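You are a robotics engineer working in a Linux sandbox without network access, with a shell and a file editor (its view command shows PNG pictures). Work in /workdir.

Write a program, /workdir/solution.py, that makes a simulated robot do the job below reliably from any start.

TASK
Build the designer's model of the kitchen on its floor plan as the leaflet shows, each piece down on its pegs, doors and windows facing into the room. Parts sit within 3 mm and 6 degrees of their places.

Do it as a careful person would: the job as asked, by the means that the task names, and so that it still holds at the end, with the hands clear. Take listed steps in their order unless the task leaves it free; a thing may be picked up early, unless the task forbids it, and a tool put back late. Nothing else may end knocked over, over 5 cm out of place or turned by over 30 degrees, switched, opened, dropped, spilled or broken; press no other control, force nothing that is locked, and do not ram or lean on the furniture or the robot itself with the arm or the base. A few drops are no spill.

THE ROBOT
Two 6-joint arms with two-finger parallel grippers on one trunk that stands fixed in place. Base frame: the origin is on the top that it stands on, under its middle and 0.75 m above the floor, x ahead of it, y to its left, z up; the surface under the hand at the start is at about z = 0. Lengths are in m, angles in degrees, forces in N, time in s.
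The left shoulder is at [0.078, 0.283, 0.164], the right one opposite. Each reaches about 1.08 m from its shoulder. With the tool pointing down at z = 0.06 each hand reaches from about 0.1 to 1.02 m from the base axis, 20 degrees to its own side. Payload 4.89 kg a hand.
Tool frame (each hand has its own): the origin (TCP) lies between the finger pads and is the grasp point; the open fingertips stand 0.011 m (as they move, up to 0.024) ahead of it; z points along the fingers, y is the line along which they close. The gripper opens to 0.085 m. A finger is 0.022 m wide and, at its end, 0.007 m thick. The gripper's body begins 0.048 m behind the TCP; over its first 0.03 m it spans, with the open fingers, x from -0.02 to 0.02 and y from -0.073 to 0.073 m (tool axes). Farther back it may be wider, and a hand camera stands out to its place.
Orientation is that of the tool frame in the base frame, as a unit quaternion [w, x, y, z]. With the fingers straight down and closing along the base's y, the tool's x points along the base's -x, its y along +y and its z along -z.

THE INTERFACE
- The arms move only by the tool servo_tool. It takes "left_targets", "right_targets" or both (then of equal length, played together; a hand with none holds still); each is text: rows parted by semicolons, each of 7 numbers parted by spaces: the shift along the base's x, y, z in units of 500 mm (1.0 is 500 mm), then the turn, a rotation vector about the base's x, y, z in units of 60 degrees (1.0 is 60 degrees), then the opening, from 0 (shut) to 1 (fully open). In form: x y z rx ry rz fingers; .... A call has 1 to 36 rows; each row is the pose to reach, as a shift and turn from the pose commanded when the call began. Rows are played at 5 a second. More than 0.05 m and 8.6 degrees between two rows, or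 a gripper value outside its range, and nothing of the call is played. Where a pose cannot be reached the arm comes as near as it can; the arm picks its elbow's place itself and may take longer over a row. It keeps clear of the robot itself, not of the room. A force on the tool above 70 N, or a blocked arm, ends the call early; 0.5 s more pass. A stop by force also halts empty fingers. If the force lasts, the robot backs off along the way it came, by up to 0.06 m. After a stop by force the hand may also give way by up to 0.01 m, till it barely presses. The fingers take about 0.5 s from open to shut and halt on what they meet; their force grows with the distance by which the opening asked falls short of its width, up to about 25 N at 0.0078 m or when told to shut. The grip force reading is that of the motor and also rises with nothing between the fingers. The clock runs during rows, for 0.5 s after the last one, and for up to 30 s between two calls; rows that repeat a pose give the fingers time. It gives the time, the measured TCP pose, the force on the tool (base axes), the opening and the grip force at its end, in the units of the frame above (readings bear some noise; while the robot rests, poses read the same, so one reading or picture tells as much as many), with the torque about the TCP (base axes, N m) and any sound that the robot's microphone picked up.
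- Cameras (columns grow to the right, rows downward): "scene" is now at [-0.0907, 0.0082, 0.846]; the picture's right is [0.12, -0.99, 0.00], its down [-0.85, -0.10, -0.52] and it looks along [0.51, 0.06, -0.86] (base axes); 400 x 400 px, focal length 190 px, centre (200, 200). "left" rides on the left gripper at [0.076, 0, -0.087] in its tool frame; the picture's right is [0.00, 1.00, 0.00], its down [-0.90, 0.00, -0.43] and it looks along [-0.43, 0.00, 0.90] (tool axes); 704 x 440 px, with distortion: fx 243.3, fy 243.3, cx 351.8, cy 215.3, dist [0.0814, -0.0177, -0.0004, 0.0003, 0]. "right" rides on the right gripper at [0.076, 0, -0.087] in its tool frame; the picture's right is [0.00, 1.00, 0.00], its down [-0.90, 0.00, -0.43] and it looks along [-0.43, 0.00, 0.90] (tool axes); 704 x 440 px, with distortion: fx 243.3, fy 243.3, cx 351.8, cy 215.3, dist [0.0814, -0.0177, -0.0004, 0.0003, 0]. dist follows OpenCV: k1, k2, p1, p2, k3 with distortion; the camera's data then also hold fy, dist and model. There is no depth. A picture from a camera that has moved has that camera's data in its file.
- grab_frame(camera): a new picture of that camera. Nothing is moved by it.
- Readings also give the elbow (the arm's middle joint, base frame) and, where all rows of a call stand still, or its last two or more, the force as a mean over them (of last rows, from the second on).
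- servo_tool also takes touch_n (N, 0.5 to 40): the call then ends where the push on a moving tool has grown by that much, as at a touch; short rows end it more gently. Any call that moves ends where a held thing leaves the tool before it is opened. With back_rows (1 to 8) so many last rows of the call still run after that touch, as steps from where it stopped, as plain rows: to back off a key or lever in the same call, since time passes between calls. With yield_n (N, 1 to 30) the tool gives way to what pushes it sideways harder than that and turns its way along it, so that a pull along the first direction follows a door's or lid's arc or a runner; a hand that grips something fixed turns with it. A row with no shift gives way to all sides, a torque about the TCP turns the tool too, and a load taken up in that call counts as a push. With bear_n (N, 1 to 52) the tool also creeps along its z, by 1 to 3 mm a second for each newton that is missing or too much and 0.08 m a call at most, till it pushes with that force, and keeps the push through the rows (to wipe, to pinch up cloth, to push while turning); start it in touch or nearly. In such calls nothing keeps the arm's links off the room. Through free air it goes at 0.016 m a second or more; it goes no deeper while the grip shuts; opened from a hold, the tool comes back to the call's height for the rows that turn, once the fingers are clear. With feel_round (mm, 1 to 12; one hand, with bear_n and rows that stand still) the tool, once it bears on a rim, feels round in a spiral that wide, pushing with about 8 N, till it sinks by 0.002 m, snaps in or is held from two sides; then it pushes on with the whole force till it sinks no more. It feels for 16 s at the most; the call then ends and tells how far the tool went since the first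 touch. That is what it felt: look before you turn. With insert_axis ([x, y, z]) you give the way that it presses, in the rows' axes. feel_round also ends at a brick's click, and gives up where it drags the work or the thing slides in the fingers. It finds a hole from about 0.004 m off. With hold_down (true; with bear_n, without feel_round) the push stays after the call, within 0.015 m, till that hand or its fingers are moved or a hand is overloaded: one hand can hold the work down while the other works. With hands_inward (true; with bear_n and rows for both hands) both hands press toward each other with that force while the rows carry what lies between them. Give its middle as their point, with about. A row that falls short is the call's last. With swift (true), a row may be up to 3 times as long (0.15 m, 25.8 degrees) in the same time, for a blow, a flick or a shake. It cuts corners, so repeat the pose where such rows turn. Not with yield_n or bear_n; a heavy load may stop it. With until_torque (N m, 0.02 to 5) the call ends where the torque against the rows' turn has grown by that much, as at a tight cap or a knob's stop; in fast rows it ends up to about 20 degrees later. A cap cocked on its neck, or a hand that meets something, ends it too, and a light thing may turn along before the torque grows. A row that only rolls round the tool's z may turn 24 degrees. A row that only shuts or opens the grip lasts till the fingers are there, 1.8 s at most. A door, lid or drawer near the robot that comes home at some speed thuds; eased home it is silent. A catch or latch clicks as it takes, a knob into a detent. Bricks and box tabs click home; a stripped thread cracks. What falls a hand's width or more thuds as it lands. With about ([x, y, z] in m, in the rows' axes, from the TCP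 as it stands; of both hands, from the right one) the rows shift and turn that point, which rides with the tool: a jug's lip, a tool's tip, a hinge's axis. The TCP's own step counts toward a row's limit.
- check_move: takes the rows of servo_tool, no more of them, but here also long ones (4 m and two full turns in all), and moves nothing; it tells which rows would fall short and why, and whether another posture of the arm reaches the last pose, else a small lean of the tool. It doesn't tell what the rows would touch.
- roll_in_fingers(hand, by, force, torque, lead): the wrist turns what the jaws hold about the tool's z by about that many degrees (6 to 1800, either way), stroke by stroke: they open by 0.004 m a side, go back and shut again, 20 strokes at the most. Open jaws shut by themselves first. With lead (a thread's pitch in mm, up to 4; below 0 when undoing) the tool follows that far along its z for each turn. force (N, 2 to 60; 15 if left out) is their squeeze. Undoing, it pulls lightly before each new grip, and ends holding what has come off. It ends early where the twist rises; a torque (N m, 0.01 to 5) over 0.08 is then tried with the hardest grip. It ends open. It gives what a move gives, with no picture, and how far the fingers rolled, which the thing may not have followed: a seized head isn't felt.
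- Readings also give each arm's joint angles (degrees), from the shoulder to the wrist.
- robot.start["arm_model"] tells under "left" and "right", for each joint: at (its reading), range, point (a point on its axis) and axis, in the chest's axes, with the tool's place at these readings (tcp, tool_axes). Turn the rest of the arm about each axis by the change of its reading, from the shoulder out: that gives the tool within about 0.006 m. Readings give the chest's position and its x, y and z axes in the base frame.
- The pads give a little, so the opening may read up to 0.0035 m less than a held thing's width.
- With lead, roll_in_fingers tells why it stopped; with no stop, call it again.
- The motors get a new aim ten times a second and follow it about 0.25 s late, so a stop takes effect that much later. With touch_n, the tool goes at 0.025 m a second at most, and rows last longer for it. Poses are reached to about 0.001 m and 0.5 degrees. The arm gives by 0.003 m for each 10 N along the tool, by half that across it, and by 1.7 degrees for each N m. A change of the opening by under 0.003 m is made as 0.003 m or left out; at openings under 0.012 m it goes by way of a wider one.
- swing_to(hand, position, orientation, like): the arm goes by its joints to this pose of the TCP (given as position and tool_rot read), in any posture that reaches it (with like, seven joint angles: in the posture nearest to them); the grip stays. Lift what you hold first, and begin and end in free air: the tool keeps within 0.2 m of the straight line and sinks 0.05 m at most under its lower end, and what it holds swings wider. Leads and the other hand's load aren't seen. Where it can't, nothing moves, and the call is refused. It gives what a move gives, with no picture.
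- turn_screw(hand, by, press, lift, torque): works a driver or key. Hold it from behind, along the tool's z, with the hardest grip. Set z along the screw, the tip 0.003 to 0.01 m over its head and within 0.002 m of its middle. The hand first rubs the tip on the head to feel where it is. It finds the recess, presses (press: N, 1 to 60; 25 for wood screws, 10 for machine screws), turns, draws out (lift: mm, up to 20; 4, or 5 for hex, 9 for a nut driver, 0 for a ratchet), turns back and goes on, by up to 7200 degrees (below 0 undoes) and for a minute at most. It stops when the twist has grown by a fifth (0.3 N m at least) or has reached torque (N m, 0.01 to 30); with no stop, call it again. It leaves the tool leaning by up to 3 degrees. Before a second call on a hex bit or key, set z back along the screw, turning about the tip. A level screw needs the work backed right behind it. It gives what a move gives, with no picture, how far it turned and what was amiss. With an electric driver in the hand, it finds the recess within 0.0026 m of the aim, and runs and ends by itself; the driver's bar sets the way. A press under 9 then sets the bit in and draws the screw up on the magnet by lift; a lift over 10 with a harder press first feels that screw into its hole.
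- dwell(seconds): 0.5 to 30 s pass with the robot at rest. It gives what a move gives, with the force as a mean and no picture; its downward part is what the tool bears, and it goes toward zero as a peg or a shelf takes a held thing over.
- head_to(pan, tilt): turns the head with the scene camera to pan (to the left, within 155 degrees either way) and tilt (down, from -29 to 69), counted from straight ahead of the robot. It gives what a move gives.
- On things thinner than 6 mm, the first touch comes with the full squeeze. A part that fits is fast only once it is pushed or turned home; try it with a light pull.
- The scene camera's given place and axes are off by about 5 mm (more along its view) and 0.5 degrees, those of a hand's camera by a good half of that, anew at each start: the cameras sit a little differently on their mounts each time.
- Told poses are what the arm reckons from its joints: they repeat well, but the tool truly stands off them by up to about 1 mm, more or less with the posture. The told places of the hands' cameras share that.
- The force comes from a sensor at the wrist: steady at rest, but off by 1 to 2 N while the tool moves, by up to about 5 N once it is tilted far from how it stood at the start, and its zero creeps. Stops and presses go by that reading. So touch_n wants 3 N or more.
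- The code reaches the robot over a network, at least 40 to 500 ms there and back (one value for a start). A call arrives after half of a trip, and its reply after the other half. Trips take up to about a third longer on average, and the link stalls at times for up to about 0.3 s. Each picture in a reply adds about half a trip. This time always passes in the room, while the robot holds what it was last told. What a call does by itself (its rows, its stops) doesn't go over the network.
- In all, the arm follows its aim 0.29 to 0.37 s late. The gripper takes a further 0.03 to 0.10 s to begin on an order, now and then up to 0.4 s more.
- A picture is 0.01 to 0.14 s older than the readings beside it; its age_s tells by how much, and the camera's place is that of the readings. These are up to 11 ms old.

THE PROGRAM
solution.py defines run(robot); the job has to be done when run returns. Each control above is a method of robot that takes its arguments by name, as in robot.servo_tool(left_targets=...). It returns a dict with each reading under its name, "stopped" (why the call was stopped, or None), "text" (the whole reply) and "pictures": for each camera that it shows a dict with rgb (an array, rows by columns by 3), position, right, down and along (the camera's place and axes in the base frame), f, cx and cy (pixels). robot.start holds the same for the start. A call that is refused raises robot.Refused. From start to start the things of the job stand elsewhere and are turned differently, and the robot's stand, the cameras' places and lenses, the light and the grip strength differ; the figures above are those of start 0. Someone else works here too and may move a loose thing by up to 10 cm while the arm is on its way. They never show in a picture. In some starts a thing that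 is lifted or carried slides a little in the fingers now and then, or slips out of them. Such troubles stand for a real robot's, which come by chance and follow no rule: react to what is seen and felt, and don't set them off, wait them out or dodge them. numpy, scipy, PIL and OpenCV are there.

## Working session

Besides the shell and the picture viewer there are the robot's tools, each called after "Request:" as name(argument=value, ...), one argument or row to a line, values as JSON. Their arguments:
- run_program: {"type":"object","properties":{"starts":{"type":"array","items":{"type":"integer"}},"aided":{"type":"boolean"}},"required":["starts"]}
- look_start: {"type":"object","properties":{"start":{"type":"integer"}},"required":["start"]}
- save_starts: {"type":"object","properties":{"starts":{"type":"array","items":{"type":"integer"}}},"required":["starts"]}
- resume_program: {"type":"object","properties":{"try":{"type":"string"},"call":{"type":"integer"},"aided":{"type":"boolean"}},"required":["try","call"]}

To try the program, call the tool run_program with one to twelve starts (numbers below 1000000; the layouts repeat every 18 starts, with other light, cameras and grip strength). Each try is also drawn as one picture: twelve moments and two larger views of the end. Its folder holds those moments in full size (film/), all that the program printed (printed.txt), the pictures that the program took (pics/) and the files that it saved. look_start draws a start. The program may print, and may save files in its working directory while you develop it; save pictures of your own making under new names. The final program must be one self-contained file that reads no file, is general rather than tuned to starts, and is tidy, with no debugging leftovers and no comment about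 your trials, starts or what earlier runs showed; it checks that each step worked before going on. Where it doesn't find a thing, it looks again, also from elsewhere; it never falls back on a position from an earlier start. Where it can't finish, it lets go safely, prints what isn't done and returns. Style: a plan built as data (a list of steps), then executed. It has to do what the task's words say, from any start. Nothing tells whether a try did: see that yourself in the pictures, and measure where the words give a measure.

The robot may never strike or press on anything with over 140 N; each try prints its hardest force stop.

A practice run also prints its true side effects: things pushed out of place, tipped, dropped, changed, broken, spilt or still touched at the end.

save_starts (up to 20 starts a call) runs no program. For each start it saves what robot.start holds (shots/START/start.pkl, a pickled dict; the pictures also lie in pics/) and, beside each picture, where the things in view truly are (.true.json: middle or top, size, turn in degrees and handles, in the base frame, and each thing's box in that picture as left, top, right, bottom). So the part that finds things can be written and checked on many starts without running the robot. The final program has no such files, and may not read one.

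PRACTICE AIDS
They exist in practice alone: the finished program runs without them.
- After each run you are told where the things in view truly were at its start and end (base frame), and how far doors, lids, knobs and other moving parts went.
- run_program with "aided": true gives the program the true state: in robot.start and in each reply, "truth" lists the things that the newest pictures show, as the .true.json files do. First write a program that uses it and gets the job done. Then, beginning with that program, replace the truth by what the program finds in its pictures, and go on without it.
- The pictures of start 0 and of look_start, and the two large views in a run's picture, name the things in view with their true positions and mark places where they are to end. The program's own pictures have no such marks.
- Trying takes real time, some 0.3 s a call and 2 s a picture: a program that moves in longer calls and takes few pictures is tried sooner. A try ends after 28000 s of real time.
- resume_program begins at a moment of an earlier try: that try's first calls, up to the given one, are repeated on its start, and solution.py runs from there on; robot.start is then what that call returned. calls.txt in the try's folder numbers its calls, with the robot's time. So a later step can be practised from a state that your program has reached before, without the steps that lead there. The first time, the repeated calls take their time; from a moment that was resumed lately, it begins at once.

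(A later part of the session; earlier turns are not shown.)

```bash
cd /workdir; ls; ls dev runs; wc -l dev/m_*.py; cat dev/build.sh
```

```text
alltruth.txt
dev
o.png
pics
runs
shots
solution.py
start0
dev:
P0.pkl
build.sh
cal.pkl
cand0.pkl
cand1.pkl
cand10.pkl
cand11.pkl
cand12.pkl
cand13.pkl
cand14.pkl
cand15.pkl
cand16.pkl
cand17.pkl
cand2.pkl
cand3.pkl
cand4.pkl
cand5.pkl
cand6.pkl
cand7.pkl
cand8.pkl
cand9.pkl
det0.pkl
det1.pkl
det10.pkl
det11.pkl
det12.pkl
det13.pkl
det14.pkl
det15.pkl
det16.pkl
det17.pkl
det2.pkl
det3.pkl
det4.pkl
det5.pkl
det6.pkl
det7.pkl
det8.pkl
det9.pkl
dry.py
dryall.sh
dv.py
e1.py
e2.py
e3.py
e4.py
e5.py
e6.py
e7.py
ed.py
ex1.py
ex2.py
ex3.py
found0.pkl
found1.pkl
found10.pkl
found11.pkl
found12.pkl
found13.pkl
found14.pkl
found15.pkl
found16.pkl
found17.pkl
found2.pkl
found3.pkl
found4.pkl
found5.pkl
found6.pkl
found7.pkl
found8.pkl
found9.pkl
m_arm.py
m_base.py
m_body.py
m_detect.py
m_face.py
m_find.py
m_floor.py
m_grip.py
m_hand.py
m_kit.py
m_move.py
m_plan.py
m_site.py
m_solid.py
m_view.py
m_work.py
mlib.py
mounts.pkl
old
rp.py
show.sh
t1.py
t10.py
t11.py
t12.py
t13.py
t14.py
t15.py
t16.py
t17.py
t18.py
t2.py
t20.py
t21.py
t22.py
t23.py
t24.py
t25.py
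t26.py
t27.py
t28.py
t29.py
t3.py
t30.py
t31.py
t32.py
t33.py
t34.py
t35.py
t36.py
t37.py
t38.py
t39.py
t4.py
t40.py
t41.py
t42.py
t43.py
t44.py
t45.py
t46.py
t47.py
t48.py
t49.py
t5.py
t50.py
t51.py
t52.py
t53.py
t54.py
t55.py
t56.py
t57.py
t58.py
t59.py
t6.py
t60.py
t61.py
t62.py
t63.py
t64.py
t65.py
t66.py
t67.py
t68.py
t69.py
t7.py
t70.py
t71.py
t72.py
t73.py
t74.py
t75.py
t76.py
t77.py
t78.py
t79.py
t8.py
t9.py
util.py
x_cal.py
x_close.py
x_known.py
x_log.py
x_peg.py
x_peg2.py
x_post.py
x_survey.py

runs:
002_start1
003_start0
004_start0
005_start0
006_start11
007_start0
007_start1
007_start2
007_start3
007_start4
007_start5
007_start6
007_start7
007_start8
008_start10
008_start11
008_start12
008_start13
008_start14
008_start15
008_start16
008_start17
008_start9
009_start0
010_start0
012_start0
013_start0
014_start0
014_start10
015_start4
016_start4
017_start0
017_start1
017_start11
017_start12
017_start2
017_start5
018_start0
018_start1
018_start12
018_start3
018_start6
018_start7
   134 dev/m_arm.py
    66 dev/m_base.py
   110 dev/m_body.py
   157 dev/m_detect.py
   101 dev/m_face.py
   154 dev/m_find.py
    61 dev/m_floor.py
   144 dev/m_grip.py
   231 dev/m_hand.py
   145 dev/m_kit.py
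    70 dev/m_move.py
   144 dev/m_plan.py
   201 dev/m_site.py
    93 dev/m_solid.py
   334 dev/m_view.py
   162 dev/m_work.py
  2307 total
#!/bin/bash
# usage: build.sh [extra files]; concatenates the modules into solution.py
cd /workdir/dev
cat $(for m in base solid body view kit floor face detect arm plan grip site move find hand work; do [ -f m_$m.py ] && echo m_$m.py; done) "$@" > ../solution.py
python -c "import ast;ast.parse(open('/workdir/solution.py').read())"
```

```bash
cd /workdir/dev; cat m_base.py m_solid.py m_body.py m_view.py m_kit.py
```

```text
import contextlib
import functools
import heapq
import itertools
from dataclasses import dataclass, field, replace

import cv2
import numpy as np
from scipy import ndimage
from scipy.spatial.transform import Rotation

# ----------------------------------------------------------------------------
# Geometry.  A pose is a 4 x 4 matrix; lengths are in m and angles in degrees.
# ----------------------------------------------------------------------------

MM = 0.001
X, Y, Z = np.eye(3)


def turn(rotvec):
    return Rotation.from_rotvec(np.radians(rotvec)).as_matrix()


def rotvec_of(matrix):
    return np.degrees(Rotation.from_matrix(matrix[:3, :3]).as_rotvec())


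def pose(position=(0, 0, 0), axes=np.eye(3)):
    result = np.eye(4)
    result[:3, :3], result[:3, 3] = axes, position
    return result


def flat_pose(x, y, z, yaw):
    return pose((x, y, z), turn(yaw * Z))


def inv(frame):
    return pose(-frame[:3, :3].T @ frame[:3, 3], frame[:3, :3].T)


def apply(frame, points):
    return np.asarray(points) @ frame[:3, :3].T + frame[:3, 3]


def shifted(frame, shift):
    return pose(frame[:3, 3] + shift, frame[:3, :3])


def yaw_of(frame):
    return np.degrees(np.arctan2(frame[1, 0], frame[0, 0]))


def wrap(angle):
    return (angle + 180) % 360 - 180


def unit(vectors):
    return vectors / np.maximum(np.linalg.norm(vectors, axis=-1, keepdims=True), 1e-12)


def spaced(start, end, step):
    """Points from start to end, at most a step apart."""
    way = np.subtract(end, start)
    count = max(int(np.ceil(np.sqrt(way @ way) / step)), 1)
    return start + np.arange(count + 1)[:, None] / count * way


class Boxes:
    """A set of turned boxes: their middles, axes and half sizes."""

    def __init__(self, middles=(), axes=(), halves=()):
        self.middles = np.reshape(middles, (-1, 3))
        self.axes = np.reshape(axes, (-1, 3, 3))
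        self.halves = np.reshape(halves, (-1, 3))

    @classmethod
    def spanning(cls, *spans):
        """Boxes from (x0, x1, y0, y1, z0, z1), given in mm."""
        ends = np.reshape(spans, (-1, 3, 2)) * MM
        return cls(ends.mean(2), [np.eye(3)] * len(ends), np.ptp(ends, axis=2) / 2)

    def __len__(self):
        return len(self.middles)

    def __add__(self, other):
        return Boxes(*(np.concatenate([getattr(self, name), getattr(other, name)])
                       for name in ("middles", "axes", "halves")))

    def __getitem__(self, index):
        return Boxes(self.middles[index], self.axes[index], self.halves[index])

    def at(self, frame):
        return Boxes(apply(frame, self.middles), frame[:3, :3] @ self.axes, self.halves)

    def grown(self, margin):
        return Boxes(self.middles, self.axes, self.halves + margin)

    def widened(self, margin):
        """The boxes grown sideways only."""
        return Boxes(self.middles, self.axes, self.halves + margin * np.sqrt(np.maximum(1 - self.axes[:, 2] ** 2, 0)))

    def corners(self):
        signs = np.array(list(itertools.product((-1, 1), repeat=3)))
        return self.middles[:, None] + (signs * self.halves[:, None]) @ self.axes.transpose(0, 2, 1)

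    def distances(self, points):
        """Distance of each point from each box, as boxes by points."""
        local = (np.reshape(points, (1, -1, 3)) - self.middles[:, None]) @ self.axes
        return np.linalg.norm(np.maximum(np.abs(local) - self.halves[:, None], 0), axis=2)

    def hide(self, eye, points):
        """Which of the points lie behind or inside a box, as seen from the eye."""
        origin = (eye - self.middles)[:, None] @ self.axes
        ways = (points - eye) @ self.axes + 1e-12
        near = (-np.sign(ways) * self.halves[:, None] - origin) / ways
        far = (np.sign(ways) * self.halves[:, None] - origin) / ways
        enter, leave = near.max(2), far.min(2)
        return ((enter < leave) & (enter < 1) & (leave > 0)).any(0)

    def gap(self, other, enough=0.05):
        """The least gap to the other boxes, below zero where they overlap."""
        if not len(self) or not len(other):
            return enough
        reach = np.linalg.norm(self.halves, axis=1)
        theirs, mine = np.nonzero(other.distances(self.middles) - reach < enough)
        if not len(mine):
            return enough
        first, second = self.axes[mine].transpose(0, 2, 1), other.axes[theirs].transpose(0, 2, 1)
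        crossed = unit(np.cross(first[:, :, None], second[:, None]).reshape(-1, 9, 3))
        ways = np.concatenate([first, second, crossed], axis=1)
        apart = np.abs(ways @ (other.middles[theirs] - self.middles[mine])[:, :, None])
        apart -= np.abs(ways @ self.axes[mine]) @ self.halves[mine][:, :, None]
        apart -= np.abs(ways @ other.axes[theirs]) @ other.halves[theirs][:, :, None]
        apart[np.linalg.norm(ways, axis=2) < 0.5] = -np.inf
        return min(enough, apart.max(axis=1).min())


@dataclass
class Balls:
    """A set of balls, which stands for the round links of an arm."""
    middles: np.ndarray
    radii: np.ndarray

    def __add__(self, other):
        return Balls(np.vstack([self.middles, other.middles]), np.r_[self.radii, other.radii])

    def gap(self, other):
        if isinstance(other, Boxes):
            return (other.distances(self.middles) - self.radii).min(initial=1.0)
        apart = np.linalg.norm(self.middles[:, None] - other.middles, axis=2)
        return (apart - self.radii[:, None] - other.radii).min()

    def hide(self, eye, points):
        ways, offsets = unit(points - eye), self.middles - eye
        along = ways @ offsets.T
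        aside = (offsets ** 2).sum(1) - along ** 2
        before = along < np.linalg.norm(points - eye, axis=1)[:, None]
        return ((aside < self.radii ** 2) & (along > 0) & before).any(1)


# ----------------------------------------------------------------------------
# The robot's shape
# ----------------------------------------------------------------------------

DOWN = np.diag([-1.0, 1.0, -1.0])
FULL_OPENING = 0.085
WRIST_BEHIND_TCP, WRIST_ASIDE, WRIST_LINK = 0.242, 0.134, 0.1
UPPER_ARM, FOREARM, SHOULDER_SWEEP = 0.425, 0.392, 0.23
CAMERA_AT = np.array([0.076, 0, -0.087])
HEAD_POST = Boxes.spanning((-160, 35, -45, 45, 0, 60), (-160, -25, -14, 14, 0, 900))


def tool_pose(position, yaw, lean=(0, 0, 0)):
    """The tool pointing down, turned by yaw and then leaned by a rotation vector."""
    return pose(position, turn(lean) @ turn(yaw * Z) @ DOWN)


def fingertip_reach(width):
    """How far the fingertips stand ahead of the TCP at an opening."""
    return np.sqrt(0.0571 ** 2 - (0.0376 - (FULL_OPENING - width) / 2) ** 2) - 0.0323


@functools.lru_cache(maxsize=None)
def hand_boxes(width_mm):
    """The gripper in the tool frame: the two pads first, the camera and its stalk last."""
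    half, tip = width_mm / 2, fingertip_reach(width_mm * MM) / MM
    knee = (59, -62 - 0.58 * half)
    bars = [((half + 3.5, tip - 34.5), (half + 3.5, tip - 3.5), 7, 22),
            ((half + 10, tip - 40), (half + 10, tip - 9), 6, 15),
            ((half + 8, tip - 43), (half + 24.5, tip - 52), 13, 28),
            ((half + 7.5, tip - 44), (12.7, -79), 12, 39),
            ((half + 24.5, tip - 52), knee, 13, 28),
            (knee, (30, -86), 14, 20)]
    boxes = Boxes()
    for start, end, thickness, breadth in bars:
        for side in (1, -1):
            ends = np.array([(0, side * y, z) for y, z in (start, end)]) * MM
            way = unit(ends[1] - ends[0])
            size = breadth * MM, thickness * MM, np.linalg.norm(ends[1] - ends[0]) + thickness * MM
            boxes += Boxes(ends.mean(0), np.column_stack([X, np.cross(way, X), way]), np.divide(size, 2))
    return boxes + Boxes.spanning((-15, 15, -22, 22, -104, -49), (-15, 15, -42, 42, -104, -66),
                                  (-38, 38, -38, 38, -160, -102), (-58, -37, -17, 17, -123, -82),
                                  (37, 66, -4, 4, -126, -104), (62, 97, -12, 12, -118, -81))


def hand_at(tool, width):
    return hand_boxes(round(width / MM)).at(tool)


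@dataclass
class Posture:
    """How an arm stands for a tool pose: its plane's heading, its wrist's turn and its links."""
    heading: float
    twist: float
    foot: Balls
    upper: Balls
    fore: Balls
    wrist: Balls

    @property
    def moving(self):
        return self.upper + self.fore + self.wrist

    @property
    def links(self):
        return self.foot + self.moving


def tubes(*parts):
    """Balls along tubes, each given by its two ends and its radius."""
    chains = [spaced(start, end, 0.5 * radius) for start, end, radius in parts]
    return Balls(np.vstack(chains), np.repeat([part[2] for part in parts], [len(chain) for chain in chains]))


def posture_for(shoulder, tool):
    """The elbow-up posture that reaches a tool pose, or None."""
    inward = -np.sign(shoulder[1])
    along = tool[:3, 2]
    wrist = tool[:3, 3] - WRIST_BEHIND_TCP * along
    offset = wrist - shoulder
    radius = np.hypot(*offset[:2])
    if radius < WRIST_ASIDE + 0.01:
        return None
    heading = np.arctan2(offset[1], offset[0]) - inward * np.arcsin(WRIST_ASIDE / radius)
    ahead = np.array([np.cos(heading), np.sin(heading), 0])
    across = np.cross(Z, ahead)
    aside = inward * across
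    hinge = unit(np.cross(along, across))
    twist = np.degrees(np.arctan2(np.cross(hinge, tool[:3, 0]) @ along, -hinge @ tool[:3, 0]))
    fore_end = wrist - WRIST_LINK * hinge - WRIST_ASIDE * aside
    chord = fore_end - shoulder
    length = np.linalg.norm(chord)
    if not 0.123 < length < UPPER_ARM + FOREARM - 0.01:
        return None
    part = (length ** 2 + UPPER_ARM ** 2 - FOREARM ** 2) / (2 * length)
    elbow = (shoulder + part * unit(chord)
             + np.sqrt(UPPER_ARM ** 2 - part ** 2) * np.cross(unit(chord), across))
    foot = tubes((shoulder * [1, 1, -0.2], shoulder * [1, 1, -0.15], 0.082),
                 (shoulder * [1, 1, 0.2], shoulder + 0.02 * Z, 0.062))
    upper = tubes((shoulder, shoulder + 0.155 * aside, 0.06),
                  (shoulder + 0.138 * aside, elbow + 0.138 * aside, 0.055),
                  (elbow + 0.165 * aside, elbow + 0.01 * aside, 0.062))
    fore_part = elbow + 0.64 * (fore_end - elbow)
    outer = tubes((fore_part, fore_end, 0.043),
                  (fore_end - 0.02 * aside, fore_end + WRIST_ASIDE * aside, 0.043),
                  (wrist - (WRIST_LINK + 0.03) * hinge, wrist, 0.043),
                  (wrist - 0.03 * along, wrist + 0.08 * along, 0.043))
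    return Posture(np.degrees(heading), twist, foot, upper, tubes((elbow, fore_part, 0.043)), outer)


# ----------------------------------------------------------------------------
# Pictures, and fitting the edges of a known shape to them
# ----------------------------------------------------------------------------

def nudged(frame, values):
    """A pose moved along and turned about its own axes: three shifts, three turns."""
    return frame @ pose(values[:3], turn(values[3:6]))


class View:
    """A picture with its camera's pose, and what of it the robot itself covers."""

    def __init__(self, picture, mount=np.zeros(6), covers=()):
        self.rgb = picture["rgb"].astype(np.float32)
        self.focal = np.array([picture["f"], picture.get("fy", picture["f"])])
        self.centre = np.array([picture["cx"], picture["cy"]])
        self.lens = np.asarray(picture.get("dist", np.zeros(5)), float)
        axes = np.column_stack([picture["right"], picture["down"], picture["along"]])
        self.told = pose(picture["position"], Rotation.from_matrix(axes).as_matrix())
        self.camera = nudged(self.told, mount)
        self.free = self.uncovered(covers)

    @property
    def eye(self):
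        return self.camera[:3, 3]

    def uncovered(self, covers, coarse=4):
        rows, columns = self.rgb.shape[:2]
        grid = np.mgrid[:rows:coarse, :columns:coarse][::-1].transpose(1, 2, 0) + (coarse - 1) / 2
        matrix = np.array([[self.focal[0], 0, self.centre[0]], [0, self.focal[1], self.centre[1]], Z])
        flat = cv2.undistortPoints(grid.reshape(-1, 1, 2), matrix, self.lens).reshape(-1, 2)
        far = apply(self.camera, unit(np.column_stack([flat, np.ones(len(flat))])))
        covered = np.zeros(len(far), bool)
        for solid in covers:
            covered |= solid.hide(self.eye, far)
        covered = ndimage.binary_dilation(covered.reshape(grid.shape[:2]))
        free = ~np.kron(covered, np.ones((coarse, coarse), bool))[:rows, :columns]
        free[:3] = free[-3:] = free[:, :3] = free[:, -3:] = False
        return free

    def pixels(self, points):
        """Where points of the camera's own frame show; off the picture if they don't."""
        depth = points[..., 2]
        x, y = (points[..., i] / np.maximum(depth, 1e-6) for i in (0, 1))
        square = x * x + y * y
        shown = (depth > 0.01) & (square < 3.0)
        square = np.minimum(square, 3.0)
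        k1, k2, p1, p2, k3 = self.lens
        bulge = 1 + square * (k1 + square * (k2 + square * k3))
        bent = np.stack([x * bulge + 2 * p1 * x * y + p2 * (square + 2 * x * x),
                         y * bulge + 2 * p2 * x * y + p1 * (square + 2 * y * y)], axis=-1)
        return np.where(shown[..., None], bent * self.focal + self.centre, -50.0)

    def project(self, points):
        return self.pixels(apply(inv(self.camera), points))

    def shows(self, pixels):
        rows, columns = self.free.shape
        return self.free[np.clip(pixels[..., 1] + 0.5, 0, rows - 1).astype(int),
                         np.clip(pixels[..., 0] + 0.5, 0, columns - 1).astype(int)]

    def colours(self, pixels, how=cv2.INTER_CUBIC):
        maps = pixels.reshape(-1, pixels.shape[-2], 2).astype(np.float32)
        found = cv2.remap(self.rgb, maps, None, how, borderMode=cv2.BORDER_REPLICATE)
        return found.reshape(*pixels.shape[:-1], 3)

    def find_edges(self, pixels, normals, radius, rising):
        """Along each normal: the offset of the best edge within the radius, its strength and its log contrast."""
        steps = np.arange(-radius - 3, radius + 3.01, 0.5)
        lines = pixels[:, None] + steps[:, None] * normals[:, None]
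        sideways = (normals[:, ::-1] * [1, -1])[:, None]
        profile = sum(self.colours(lines + shift * sideways) for shift in (-1, 0, 1)) / 3
        slope = 2 * ndimage.gaussian_filter1d(profile, 1.3, axis=1, order=1)
        strength = np.where(rising[:, None], np.maximum(slope @ [0.2, 0.3, 0.5], 0), np.sqrt((slope ** 2).mean(2)))
        before, here, after = strength[:, 5:-7], strength[:, 6:-6], strength[:, 7:-5]
        offsets = steps[6:-6]
        peak = (here >= before) & (here > after)
        merit = peak * np.sqrt(here) * np.exp(-(offsets / radius) ** 2)
        best = np.arange(len(pixels)), merit.argmax(1)
        bend = np.minimum(before[best] - 2 * here[best] + after[best], -1e-6)
        fine = 0.25 * (before[best] - after[best]) / bend
        level = np.log(np.maximum(profile.mean(2), 3))
        contrast = np.clip(level[best[0], best[1] + 11] - level[best[0], best[1] + 1], -1.3, 1.3)
< truncated lines 355-433 >
...""
    view: View
    index: np.ndarray
    normals: np.ndarray
    found: np.ndarray
    strength: np.ndarray
    blur: np.ndarray         # how each of the two blur shifts bears on each sample
    misses: np.ndarray = None

    @property
    def hits(self):
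        return (self.strength > FAINT_EDGE) & (np.abs(self.misses) < 1.0)


def match_edges(outline, view, frame, others, radius, shift):
    index = outline.seen(view, frame, others)
    points = apply(frame, outline.points[index])
    pixels = view.project(points)
    tangents = view.project(points + MM * outline.ways[index] @ frame[:3, :3].T) - pixels
    scale = MM * view.focal[0] / np.linalg.norm(points - view.eye, axis=1)
    keep = np.linalg.norm(tangents, axis=1) > 0.3 * scale
    if (outline.sorts == BODY).all():
        keep &= ~outline.crowded(view, frame, index)
    index, pixels, normals = index[keep], pixels[keep] + shift, unit(tangents[keep])[:, ::-1] * [1, -1]
    if len(index) < 3:
        return None
    offsets, strength, contrast = view.find_edges(pixels, normals, radius, outline.sorts[index] != BODY)
    inked = outline.sorts[index] == INK
    return Match(view, index, normals, pixels + offsets[:, None] * normals, strength,
                 np.column_stack([inked, -contrast * ~inked]))


def fit_outline(outline, views, frame_for, doubts, radii, others=Boxes(), slack=1e-3):
    """Adjust values, which start at zero, till the outline lies on the pictures' edges.

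    frame_for(values, view) is the shape's pose as that view sees it; doubts tell how far each value may
    well be off, and slack how many pixels each picture may be; radii are the search widths, in pixels,
    of the successive rounds.  Returns the values, their covariance and the last round's matches.
    """
    count, steps = len(doubts), np.diag(doubts) * 1e-3
    doubts = np.r_[doubts, BLUR_DOUBTS, np.full(2 * len(views), slack)]
    values, stiffness, matches = np.zeros(len(doubts)), np.diag(doubts ** -2), []

    def misses_at(trial):
        return np.concatenate([((m.view.project(apply(frame_for(trial, m.view), outline.points[m.index])) - m.found)
                                * m.normals).sum(1) + m.blur @ BLUR_SHIFTS for m in matches])

    for radius in radii:
        matches = [match_edges(outline, view, frame_for(values[:count], view), others, radius, shift)
                   for view, shift in zip(views, values[count + 2:].reshape(-1, 2))]
        matches = [m for m in matches if m]
        if not matches:
            break
        misses = misses_at(values[:count])
        plain = np.vstack([np.hstack([m.blur] + [m.normals * (view is m.view) for view in views]) for m in matches])
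        slopes = np.column_stack([(misses_at(values[:count] + step) - misses) / step.sum() for step in steps] + [plain])
        misses += plain @ values[count:]
        trust = np.clip((np.concatenate([m.strength for m in matches]) - FAINT_EDGE) / 6, 0, 1)
        change = np.zeros(len(doubts))
        for softness in np.array([0.5, 0.3, 0.2, 0.15, 0.15]) * radius + 0.15:
            weights = trust / (1 + ((misses + slopes @ change) / softness) ** 2) ** 2
            stiffness = slopes.T @ (weights[:, None] * slopes) + np.diag(doubts ** -2)
            change = -np.linalg.solve(stiffness, slopes.T @ (weights * misses) + values / doubts ** 2)
        values = values + change
        ends = np.cumsum([len(m.index) for m in matches])[:-1]
        for m, part in zip(matches, np.split(misses + slopes @ change, ends)):
            m.misses = part
    return values[:count], np.linalg.inv(stiffness)[:count, :count], matches


def share_hit(matches):
    """The share of the expected edge points that were found in place."""
    return np.concatenate([m.hits for m in matches]).mean() if matches else 0.0


@dataclass
class Fit:
    """A fitted pose, with the covariance of its six values."""
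    pose: np.ndarray
    covariance: np.ndarray
    hits: np.ndarray         # for each expected edge point, whether it was found in place
    axes: np.ndarray         # and along which of the shape's axes its edge runs

    @property
    def count(self):
        return len(self.hits)

    @property
    def share(self):
        return self.hits.sum() / max(self.count, 1)

    @property
    def even_share(self):
        """The share, with the short edges counting about as much as the long ones."""
        weights = 1 / (np.bincount(self.axes)[self.axes] + 10)
        return weights @ self.hits / max(weights.sum(), 1e-6)

    @property
    def merit(self):
        """The even share, taken with doubt where few points show."""
        return self.even_share * self.count / (self.count + 12)


def fit_pose(outline, views, guess, doubts, radii, others=Boxes(), about=(0, 0, 0), slack=1e-3):
    """Fit a shape's whole pose; the doubts are along and about its own axes, at a point of it."""
    def frame_for(values, _=None):
        return nudged(guess @ pose(about), values) @ pose(np.negative(about))

    values, covariance, matches = fit_outline(outline, views, frame_for, doubts, radii, others, slack)
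    index = [k for m in matches for k in m.index]
    return Fit(frame_for(values), covariance, np.array([hit for m in matches for hit in m.hits], bool),
               np.abs(outline.ways[index]).argmax(1))


def slid(frame, values):
    """A pose shifted on the table and turned about the vertical."""
    return pose(frame[:3, 3] + [values[0], values[1], 0], turn(values[2] * Z) @ frame[:3, :3])


CELL = 2 * MM


def grid_over(x0, x1, y0, y1):
    """Points of a level plane: x runs with the columns and y with the rows."""
    return np.dstack(np.meshgrid(np.arange(x0, x1, CELL), np.arange(y0, y1, CELL))).astype(np.float32)


def edge_field(views, height, grid):
    """Edges at a height on which the views agree, as complex numbers at twice their normal's angle."""
    points = np.dstack([grid, np.full(grid.shape[:2], height, np.float32)])
    total, weight = np.zeros(grid.shape[:2], np.complex64), np.full(grid.shape[:2], 0.5, np.float32)
    for view in views:
        coarse = view.project(points[::4, ::4]).astype(np.float32)
        near = (np.linalg.norm(points[::4, ::4] - view.eye, axis=2) < 0.55) & view.shows(coarse)
        if not near.any():
            continue
        part = tuple(slice(4 * span.start, 4 * span.stop) for span in ndimage.find_objects(near.astype(int))[0])
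        pixels = view.project(points[part])
        level = cv2.GaussianBlur(np.log(view.colours(pixels, cv2.INTER_LINEAR) + 12), (0, 0), 0.6)
        slope = cv2.Sobel(level, -1, 1, 0, scale=1 / 8) + 1j * cv2.Sobel(level, -1, 0, 1, scale=1 / 8)
        square = (slope ** 2).sum(2) / 3
        shown = cv2.erode(view.shows(pixels).astype(np.uint8), np.ones((5, 5)))
        total[part] += shown * square / (cv2.dilate(np.abs(square), np.ones((3, 3))) + 0.04 ** 2)
        weight[part] += shown
    return total / weight


class Turned:
    """An edge field laid anew along a yaw, for scoring rectangles that are turned that way."""

    def __init__(self, edges, grid, yaw):
        rows, columns = edges.shape
        self.yaw, axes = yaw, turn(yaw * Z)[:2, :2]
        corners = np.array([(0, 0), (columns, 0), (0, rows), (columns, rows)]) @ axes
        first, size = corners.min(0), np.ptp(corners, axis=0).astype(int) + 1
        self.frame = flat_pose(*(grid[0, 0] + CELL * axes @ first), 0, yaw)
        across = (edges * np.exp(-2j * np.radians(yaw))).real.astype(np.float32)
        self.across = cv2.warpAffine(across, np.column_stack([axes, axes @ first]), tuple(size),
                                     flags=cv2.INTER_LINEAR | cv2.WARP_INVERSE_MAP)

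    def sides(self, x0, x1, y0, y1):
        """For each cell as the origin: how well each side of a rectangle, in mm, lies on an edge."""
        x0, x1, y0, y1 = np.multiply((x0, x1, y0, y1), MM / CELL)
        along_y = cv2.blur(self.across, (1, int(y1 - y0 - 1) | 1))
        along_x = cv2.blur(-self.across, (int(x1 - x0 - 1) | 1, 1))
        x, y = (x0 + x1) / 2, (y0 + y1) / 2
        return [cv2.warpAffine(image, np.array([(1, 0, -dx), (0, 1, -dy)]), image.shape[::-1])
                for image, dx, dy in ((along_y, x0, y), (along_y, x1, y), (along_x, x, y0), (along_x, x, y1))]

    def place(self, row, column):
        return self.frame @ pose((column * CELL, row * CELL, 0))


# ----------------------------------------------------------------------------
# The kit and the plan, in mm.  The floor plan's frame lies under the plate's middle, with x to the
# right and y to the back wall; a piece's frame lies under its middle and, once built, has those axes.
# ----------------------------------------------------------------------------

PLATE_SPAN, PLATE_TOP, SHEET_INSET, PEG = (-178, 178, -131, 131), 20, 0.85, 6
NEAR, RIGHT, LEFT = (0, -1, 0), (1, 0, 0), (-1, 0, 0)


def pair(x, y, about=(0, 0)):
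    return (about[0] - x, about[1] - y), (about[0] + x, about[1] + y)


def peg_boxes(places, height):
    return Boxes.spanning(*[(x - 2, x + 2, y - 2, y + 2, height, height + PEG) for x, y in places])


def spots(columns, rows, width, height):
    """Marks of one size on a face, as seen from outside: to the right of its middle line, and up."""
    return tuple((x, y, width, height) for x in columns for y in rows)


@dataclass(frozen=True, eq=False)
class Kind:
    """A kind of piece."""
    name: str
    size: tuple
    holes: tuple
    pegs: tuple = ()
    front: tuple = None      # the side with doors or windows
    marks: tuple = ()        # the dark knobs, seams and panes on that side
    parts: tuple = ()        # its blocks, if it is more than one plain block
    fittings: tuple = ()     # what else stands out from it
    lopsided: bool = False   # it has no front, but its pegs or blocks tell one end from the other
    speckled: bool = None    # whether it is, where that alone tells it from another kind
    round: bool = False
    racked: bool = False     # it comes standing on a peg strip

    def half(self):
        return np.multiply(self.size, MM / 2)

    def middle(self):
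        return self.half * Z

    def hole_points(self):
        return np.array([(x, y, 0) for x, y in self.holes]) * MM

    def blocks(self):
        x, y, z = self.size
        return Boxes.spanning(*(self.parts or [(-x / 2, x / 2, -y / 2, y / 2, 0, z)]))

    def solid(self):
        return self.blocks + peg_boxes(self.pegs, self.size[2]) + Boxes.spanning(*self.fittings)

    def outline(self):
        if self.round:
            return Outline.of_drum(self.half[0], (self.size[2] - 1) * MM)
        return Outline.of_blocks(self.blocks, self.solid)

    @property
    def free_turns(self):
        """The turns about its upright axis that leave it the same."""
        return range(0, 360, 30) if self.round else (0,) if self.front or self.lopsided else (0, 180)


CHEST = Kind("drawer chest", (79, 33, 50), pair(25, 0), pair(25, 0, (0, 7.5)), NEAR,
             spots((-19.7, 19.7), (12, 26.3, 40.6), 8, 2))
FRIDGE = Kind("fridge", (50, 42, 98), pair(14, 0), pair(14, 0), NEAR, ((-14, 60.5, 10, 16), (-4, 51, 1, 94)))
NICHE = Kind("beadboard niche", (79, 18, 27), pair(25, 0), pair(25, 0), NEAR,
             spots(range(-36, 37, 4), (13.5,), 0.5, 27))
CUPBOARD = Kind("fridge cupboard", (50, 42, 32), pair(14, 0), (), NEAR, spots((-4, 4), (5.7,), 2, 2) + ((0, 16, 0.3, 30),))
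PANTRY = Kind("pantry", (27, 33, 125), pair(0, 8), ((0, 0),), NEAR, spots((0,), (43.5, 55.5), 2, 2))
CHINA = Kind("china cupboard", (79, 22, 47), pair(25, 0, (0, 2)), (), NEAR,
             spots((-29.6, -9.9, 9.9, 29.6), (23.5,), 13.5, 40))
CROWN = Kind("crown molding", (136, 33, 12), pair(54.5, 0), speckled=False)
KNEE_WALL = Kind("knee wall", (106, 20, 58), pair(35, 0), pair(35, 0))
ISLAND_BASE = Kind("island base", (48, 118, 43), pair(0, 40), pair(0, 40), RIGHT,
                   spots((-38.7, 0, 38.7), (36.6,), 6.5, 2) + spots((-38.7, 0, 38.7), (27.5,), 2, 2))
SINK_UNIT = Kind("sink unit", (32, 133, 41), pair(0, 45), pair(0, 45), RIGHT,
                 spots((-49.8, -16.6, 16.6, 49.8), (34.8,), 6, 2) + spots((-49.8, -16.6, 16.6, 49.8), (25.7,), 2, 2))
BALUSTRADE = Kind("balustrade", (106, 12, 52), pair(35, 0), lopsided=True,
                  parts=((-41, 53, -6, 6, 42.5, 52), (-53, 53, -7, 7, 0, 10), (-53, -41, -6, 6, 10, 58)),
                  fittings=((-41, 52, -2, 2, 10, 42.5),))
ISLAND_TOP = Kind("island top", (55, 126, 10), pair(0, 40))
COUNTER = Kind("sink counter", (34, 135, 10), pair(0, 45), pair(0, 7, (-2, 48)), lopsided=True, speckled=True,
               fittings=((-15, -1, -2, 2, 10, 24),))
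BIN = Kind("pedal bin", (16, 16, 23), ((0, 0),), round=True)
MICROWAVE = Kind("microwave", (20, 28, 17), pair(0, 7), (), RIGHT,
                 spots((-13.2, 6, 13.2), (8.5,), 1.6, 17) + spots((0,), (1, 16), 28, 2))
ARCH = Kind("arch", (116, 12, 140), pair(48, 0), racked=True,
            parts=((-58, 58, -6, 6, 113, 140), (-58, -38, -6, 6, 0, 113), (38, 58, -6, 6, 0, 113)),
            fittings=((-38, 38, -5.5, 5.5, 100, 113),))
HUTCH_WALL = Kind("hutch wall", (224, 12, 140), pair(85, 0), racked=True)
PATIO_WALL = Kind("patio door wall", (12, 236, 125), pair(0, 90), (), LEFT, spots((-27, 27), (56.5,), 50, 99), racked=True)
WINDOW_WALL = Kind("window wall", (12, 236, 110), pair(0, 90), (), RIGHT, spots((-75.5, -45.5, -15.5), (80,), 26, 32),
                   racked=True)


@dataclass(frozen=True, eq=False)
class Step:
    """Put a piece of a kind down on its pegs, with its frame at a point of the floor plan's frame."""
    number: int              # the leaflet's; steps of one number may come in any order
    kind: Kind
    at: tuple

    @property
    def pose(self):
        return pose(np.multiply(self.at, MM))

    @property
    def footprint(self):
        (x, y, _), (width, depth, _) = self.at, self.kind.size
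        return x - width / 2, x + width / 2, y - depth / 2, y + depth / 2


PLAN = [
    Step(2, CHEST, (89.4, 95.3, 20)),
    Step(2, FRIDGE, (-6, 90.8, 20)),
    Step(3, NICHE, (89.4, 102.8, 70)),
    Step(3, CUPBOARD, (-6, 90.8, 118)),
    Step(4, PANTRY, (35, 95.3, 20)),
    Step(4, CHINA, (89.4, 100.8, 97)),
    Step(4, PANTRY, (143.9, 95.3, 20)),
    Step(5, CROWN, (89.4, 95.3, 145)),
    Step(6, KNEE_WALL, (104.6, -109, 20)),
    Step(6, ISLAND_BASE, (-32.8, -55.2, 20)),
    Step(6, SINK_UNIT, (-140.6, -51.2, 20)),
    Step(7, BALUSTRADE, (104.6, -109, 78)),
    Step(7, ISLAND_TOP, (-32.8, -55.2, 63)),
    Step(7, COUNTER, (-140.6, -51.2, 61)),
    Step(8, BIN, (-139.8, 61.8, 20)),
    Step(8, MICROWAVE, (-142.6, -3.2, 71)),
    Step(9, ARCH, (-113.3, 119, 20)),
    Step(9, HUTCH_WALL, (59.3, 119, 20)),
    Step(10, PATIO_WALL, (165.1, -6, 20)),
    Step(10, WINDOW_WALL, (-165.1, -6, 20)),
]
```

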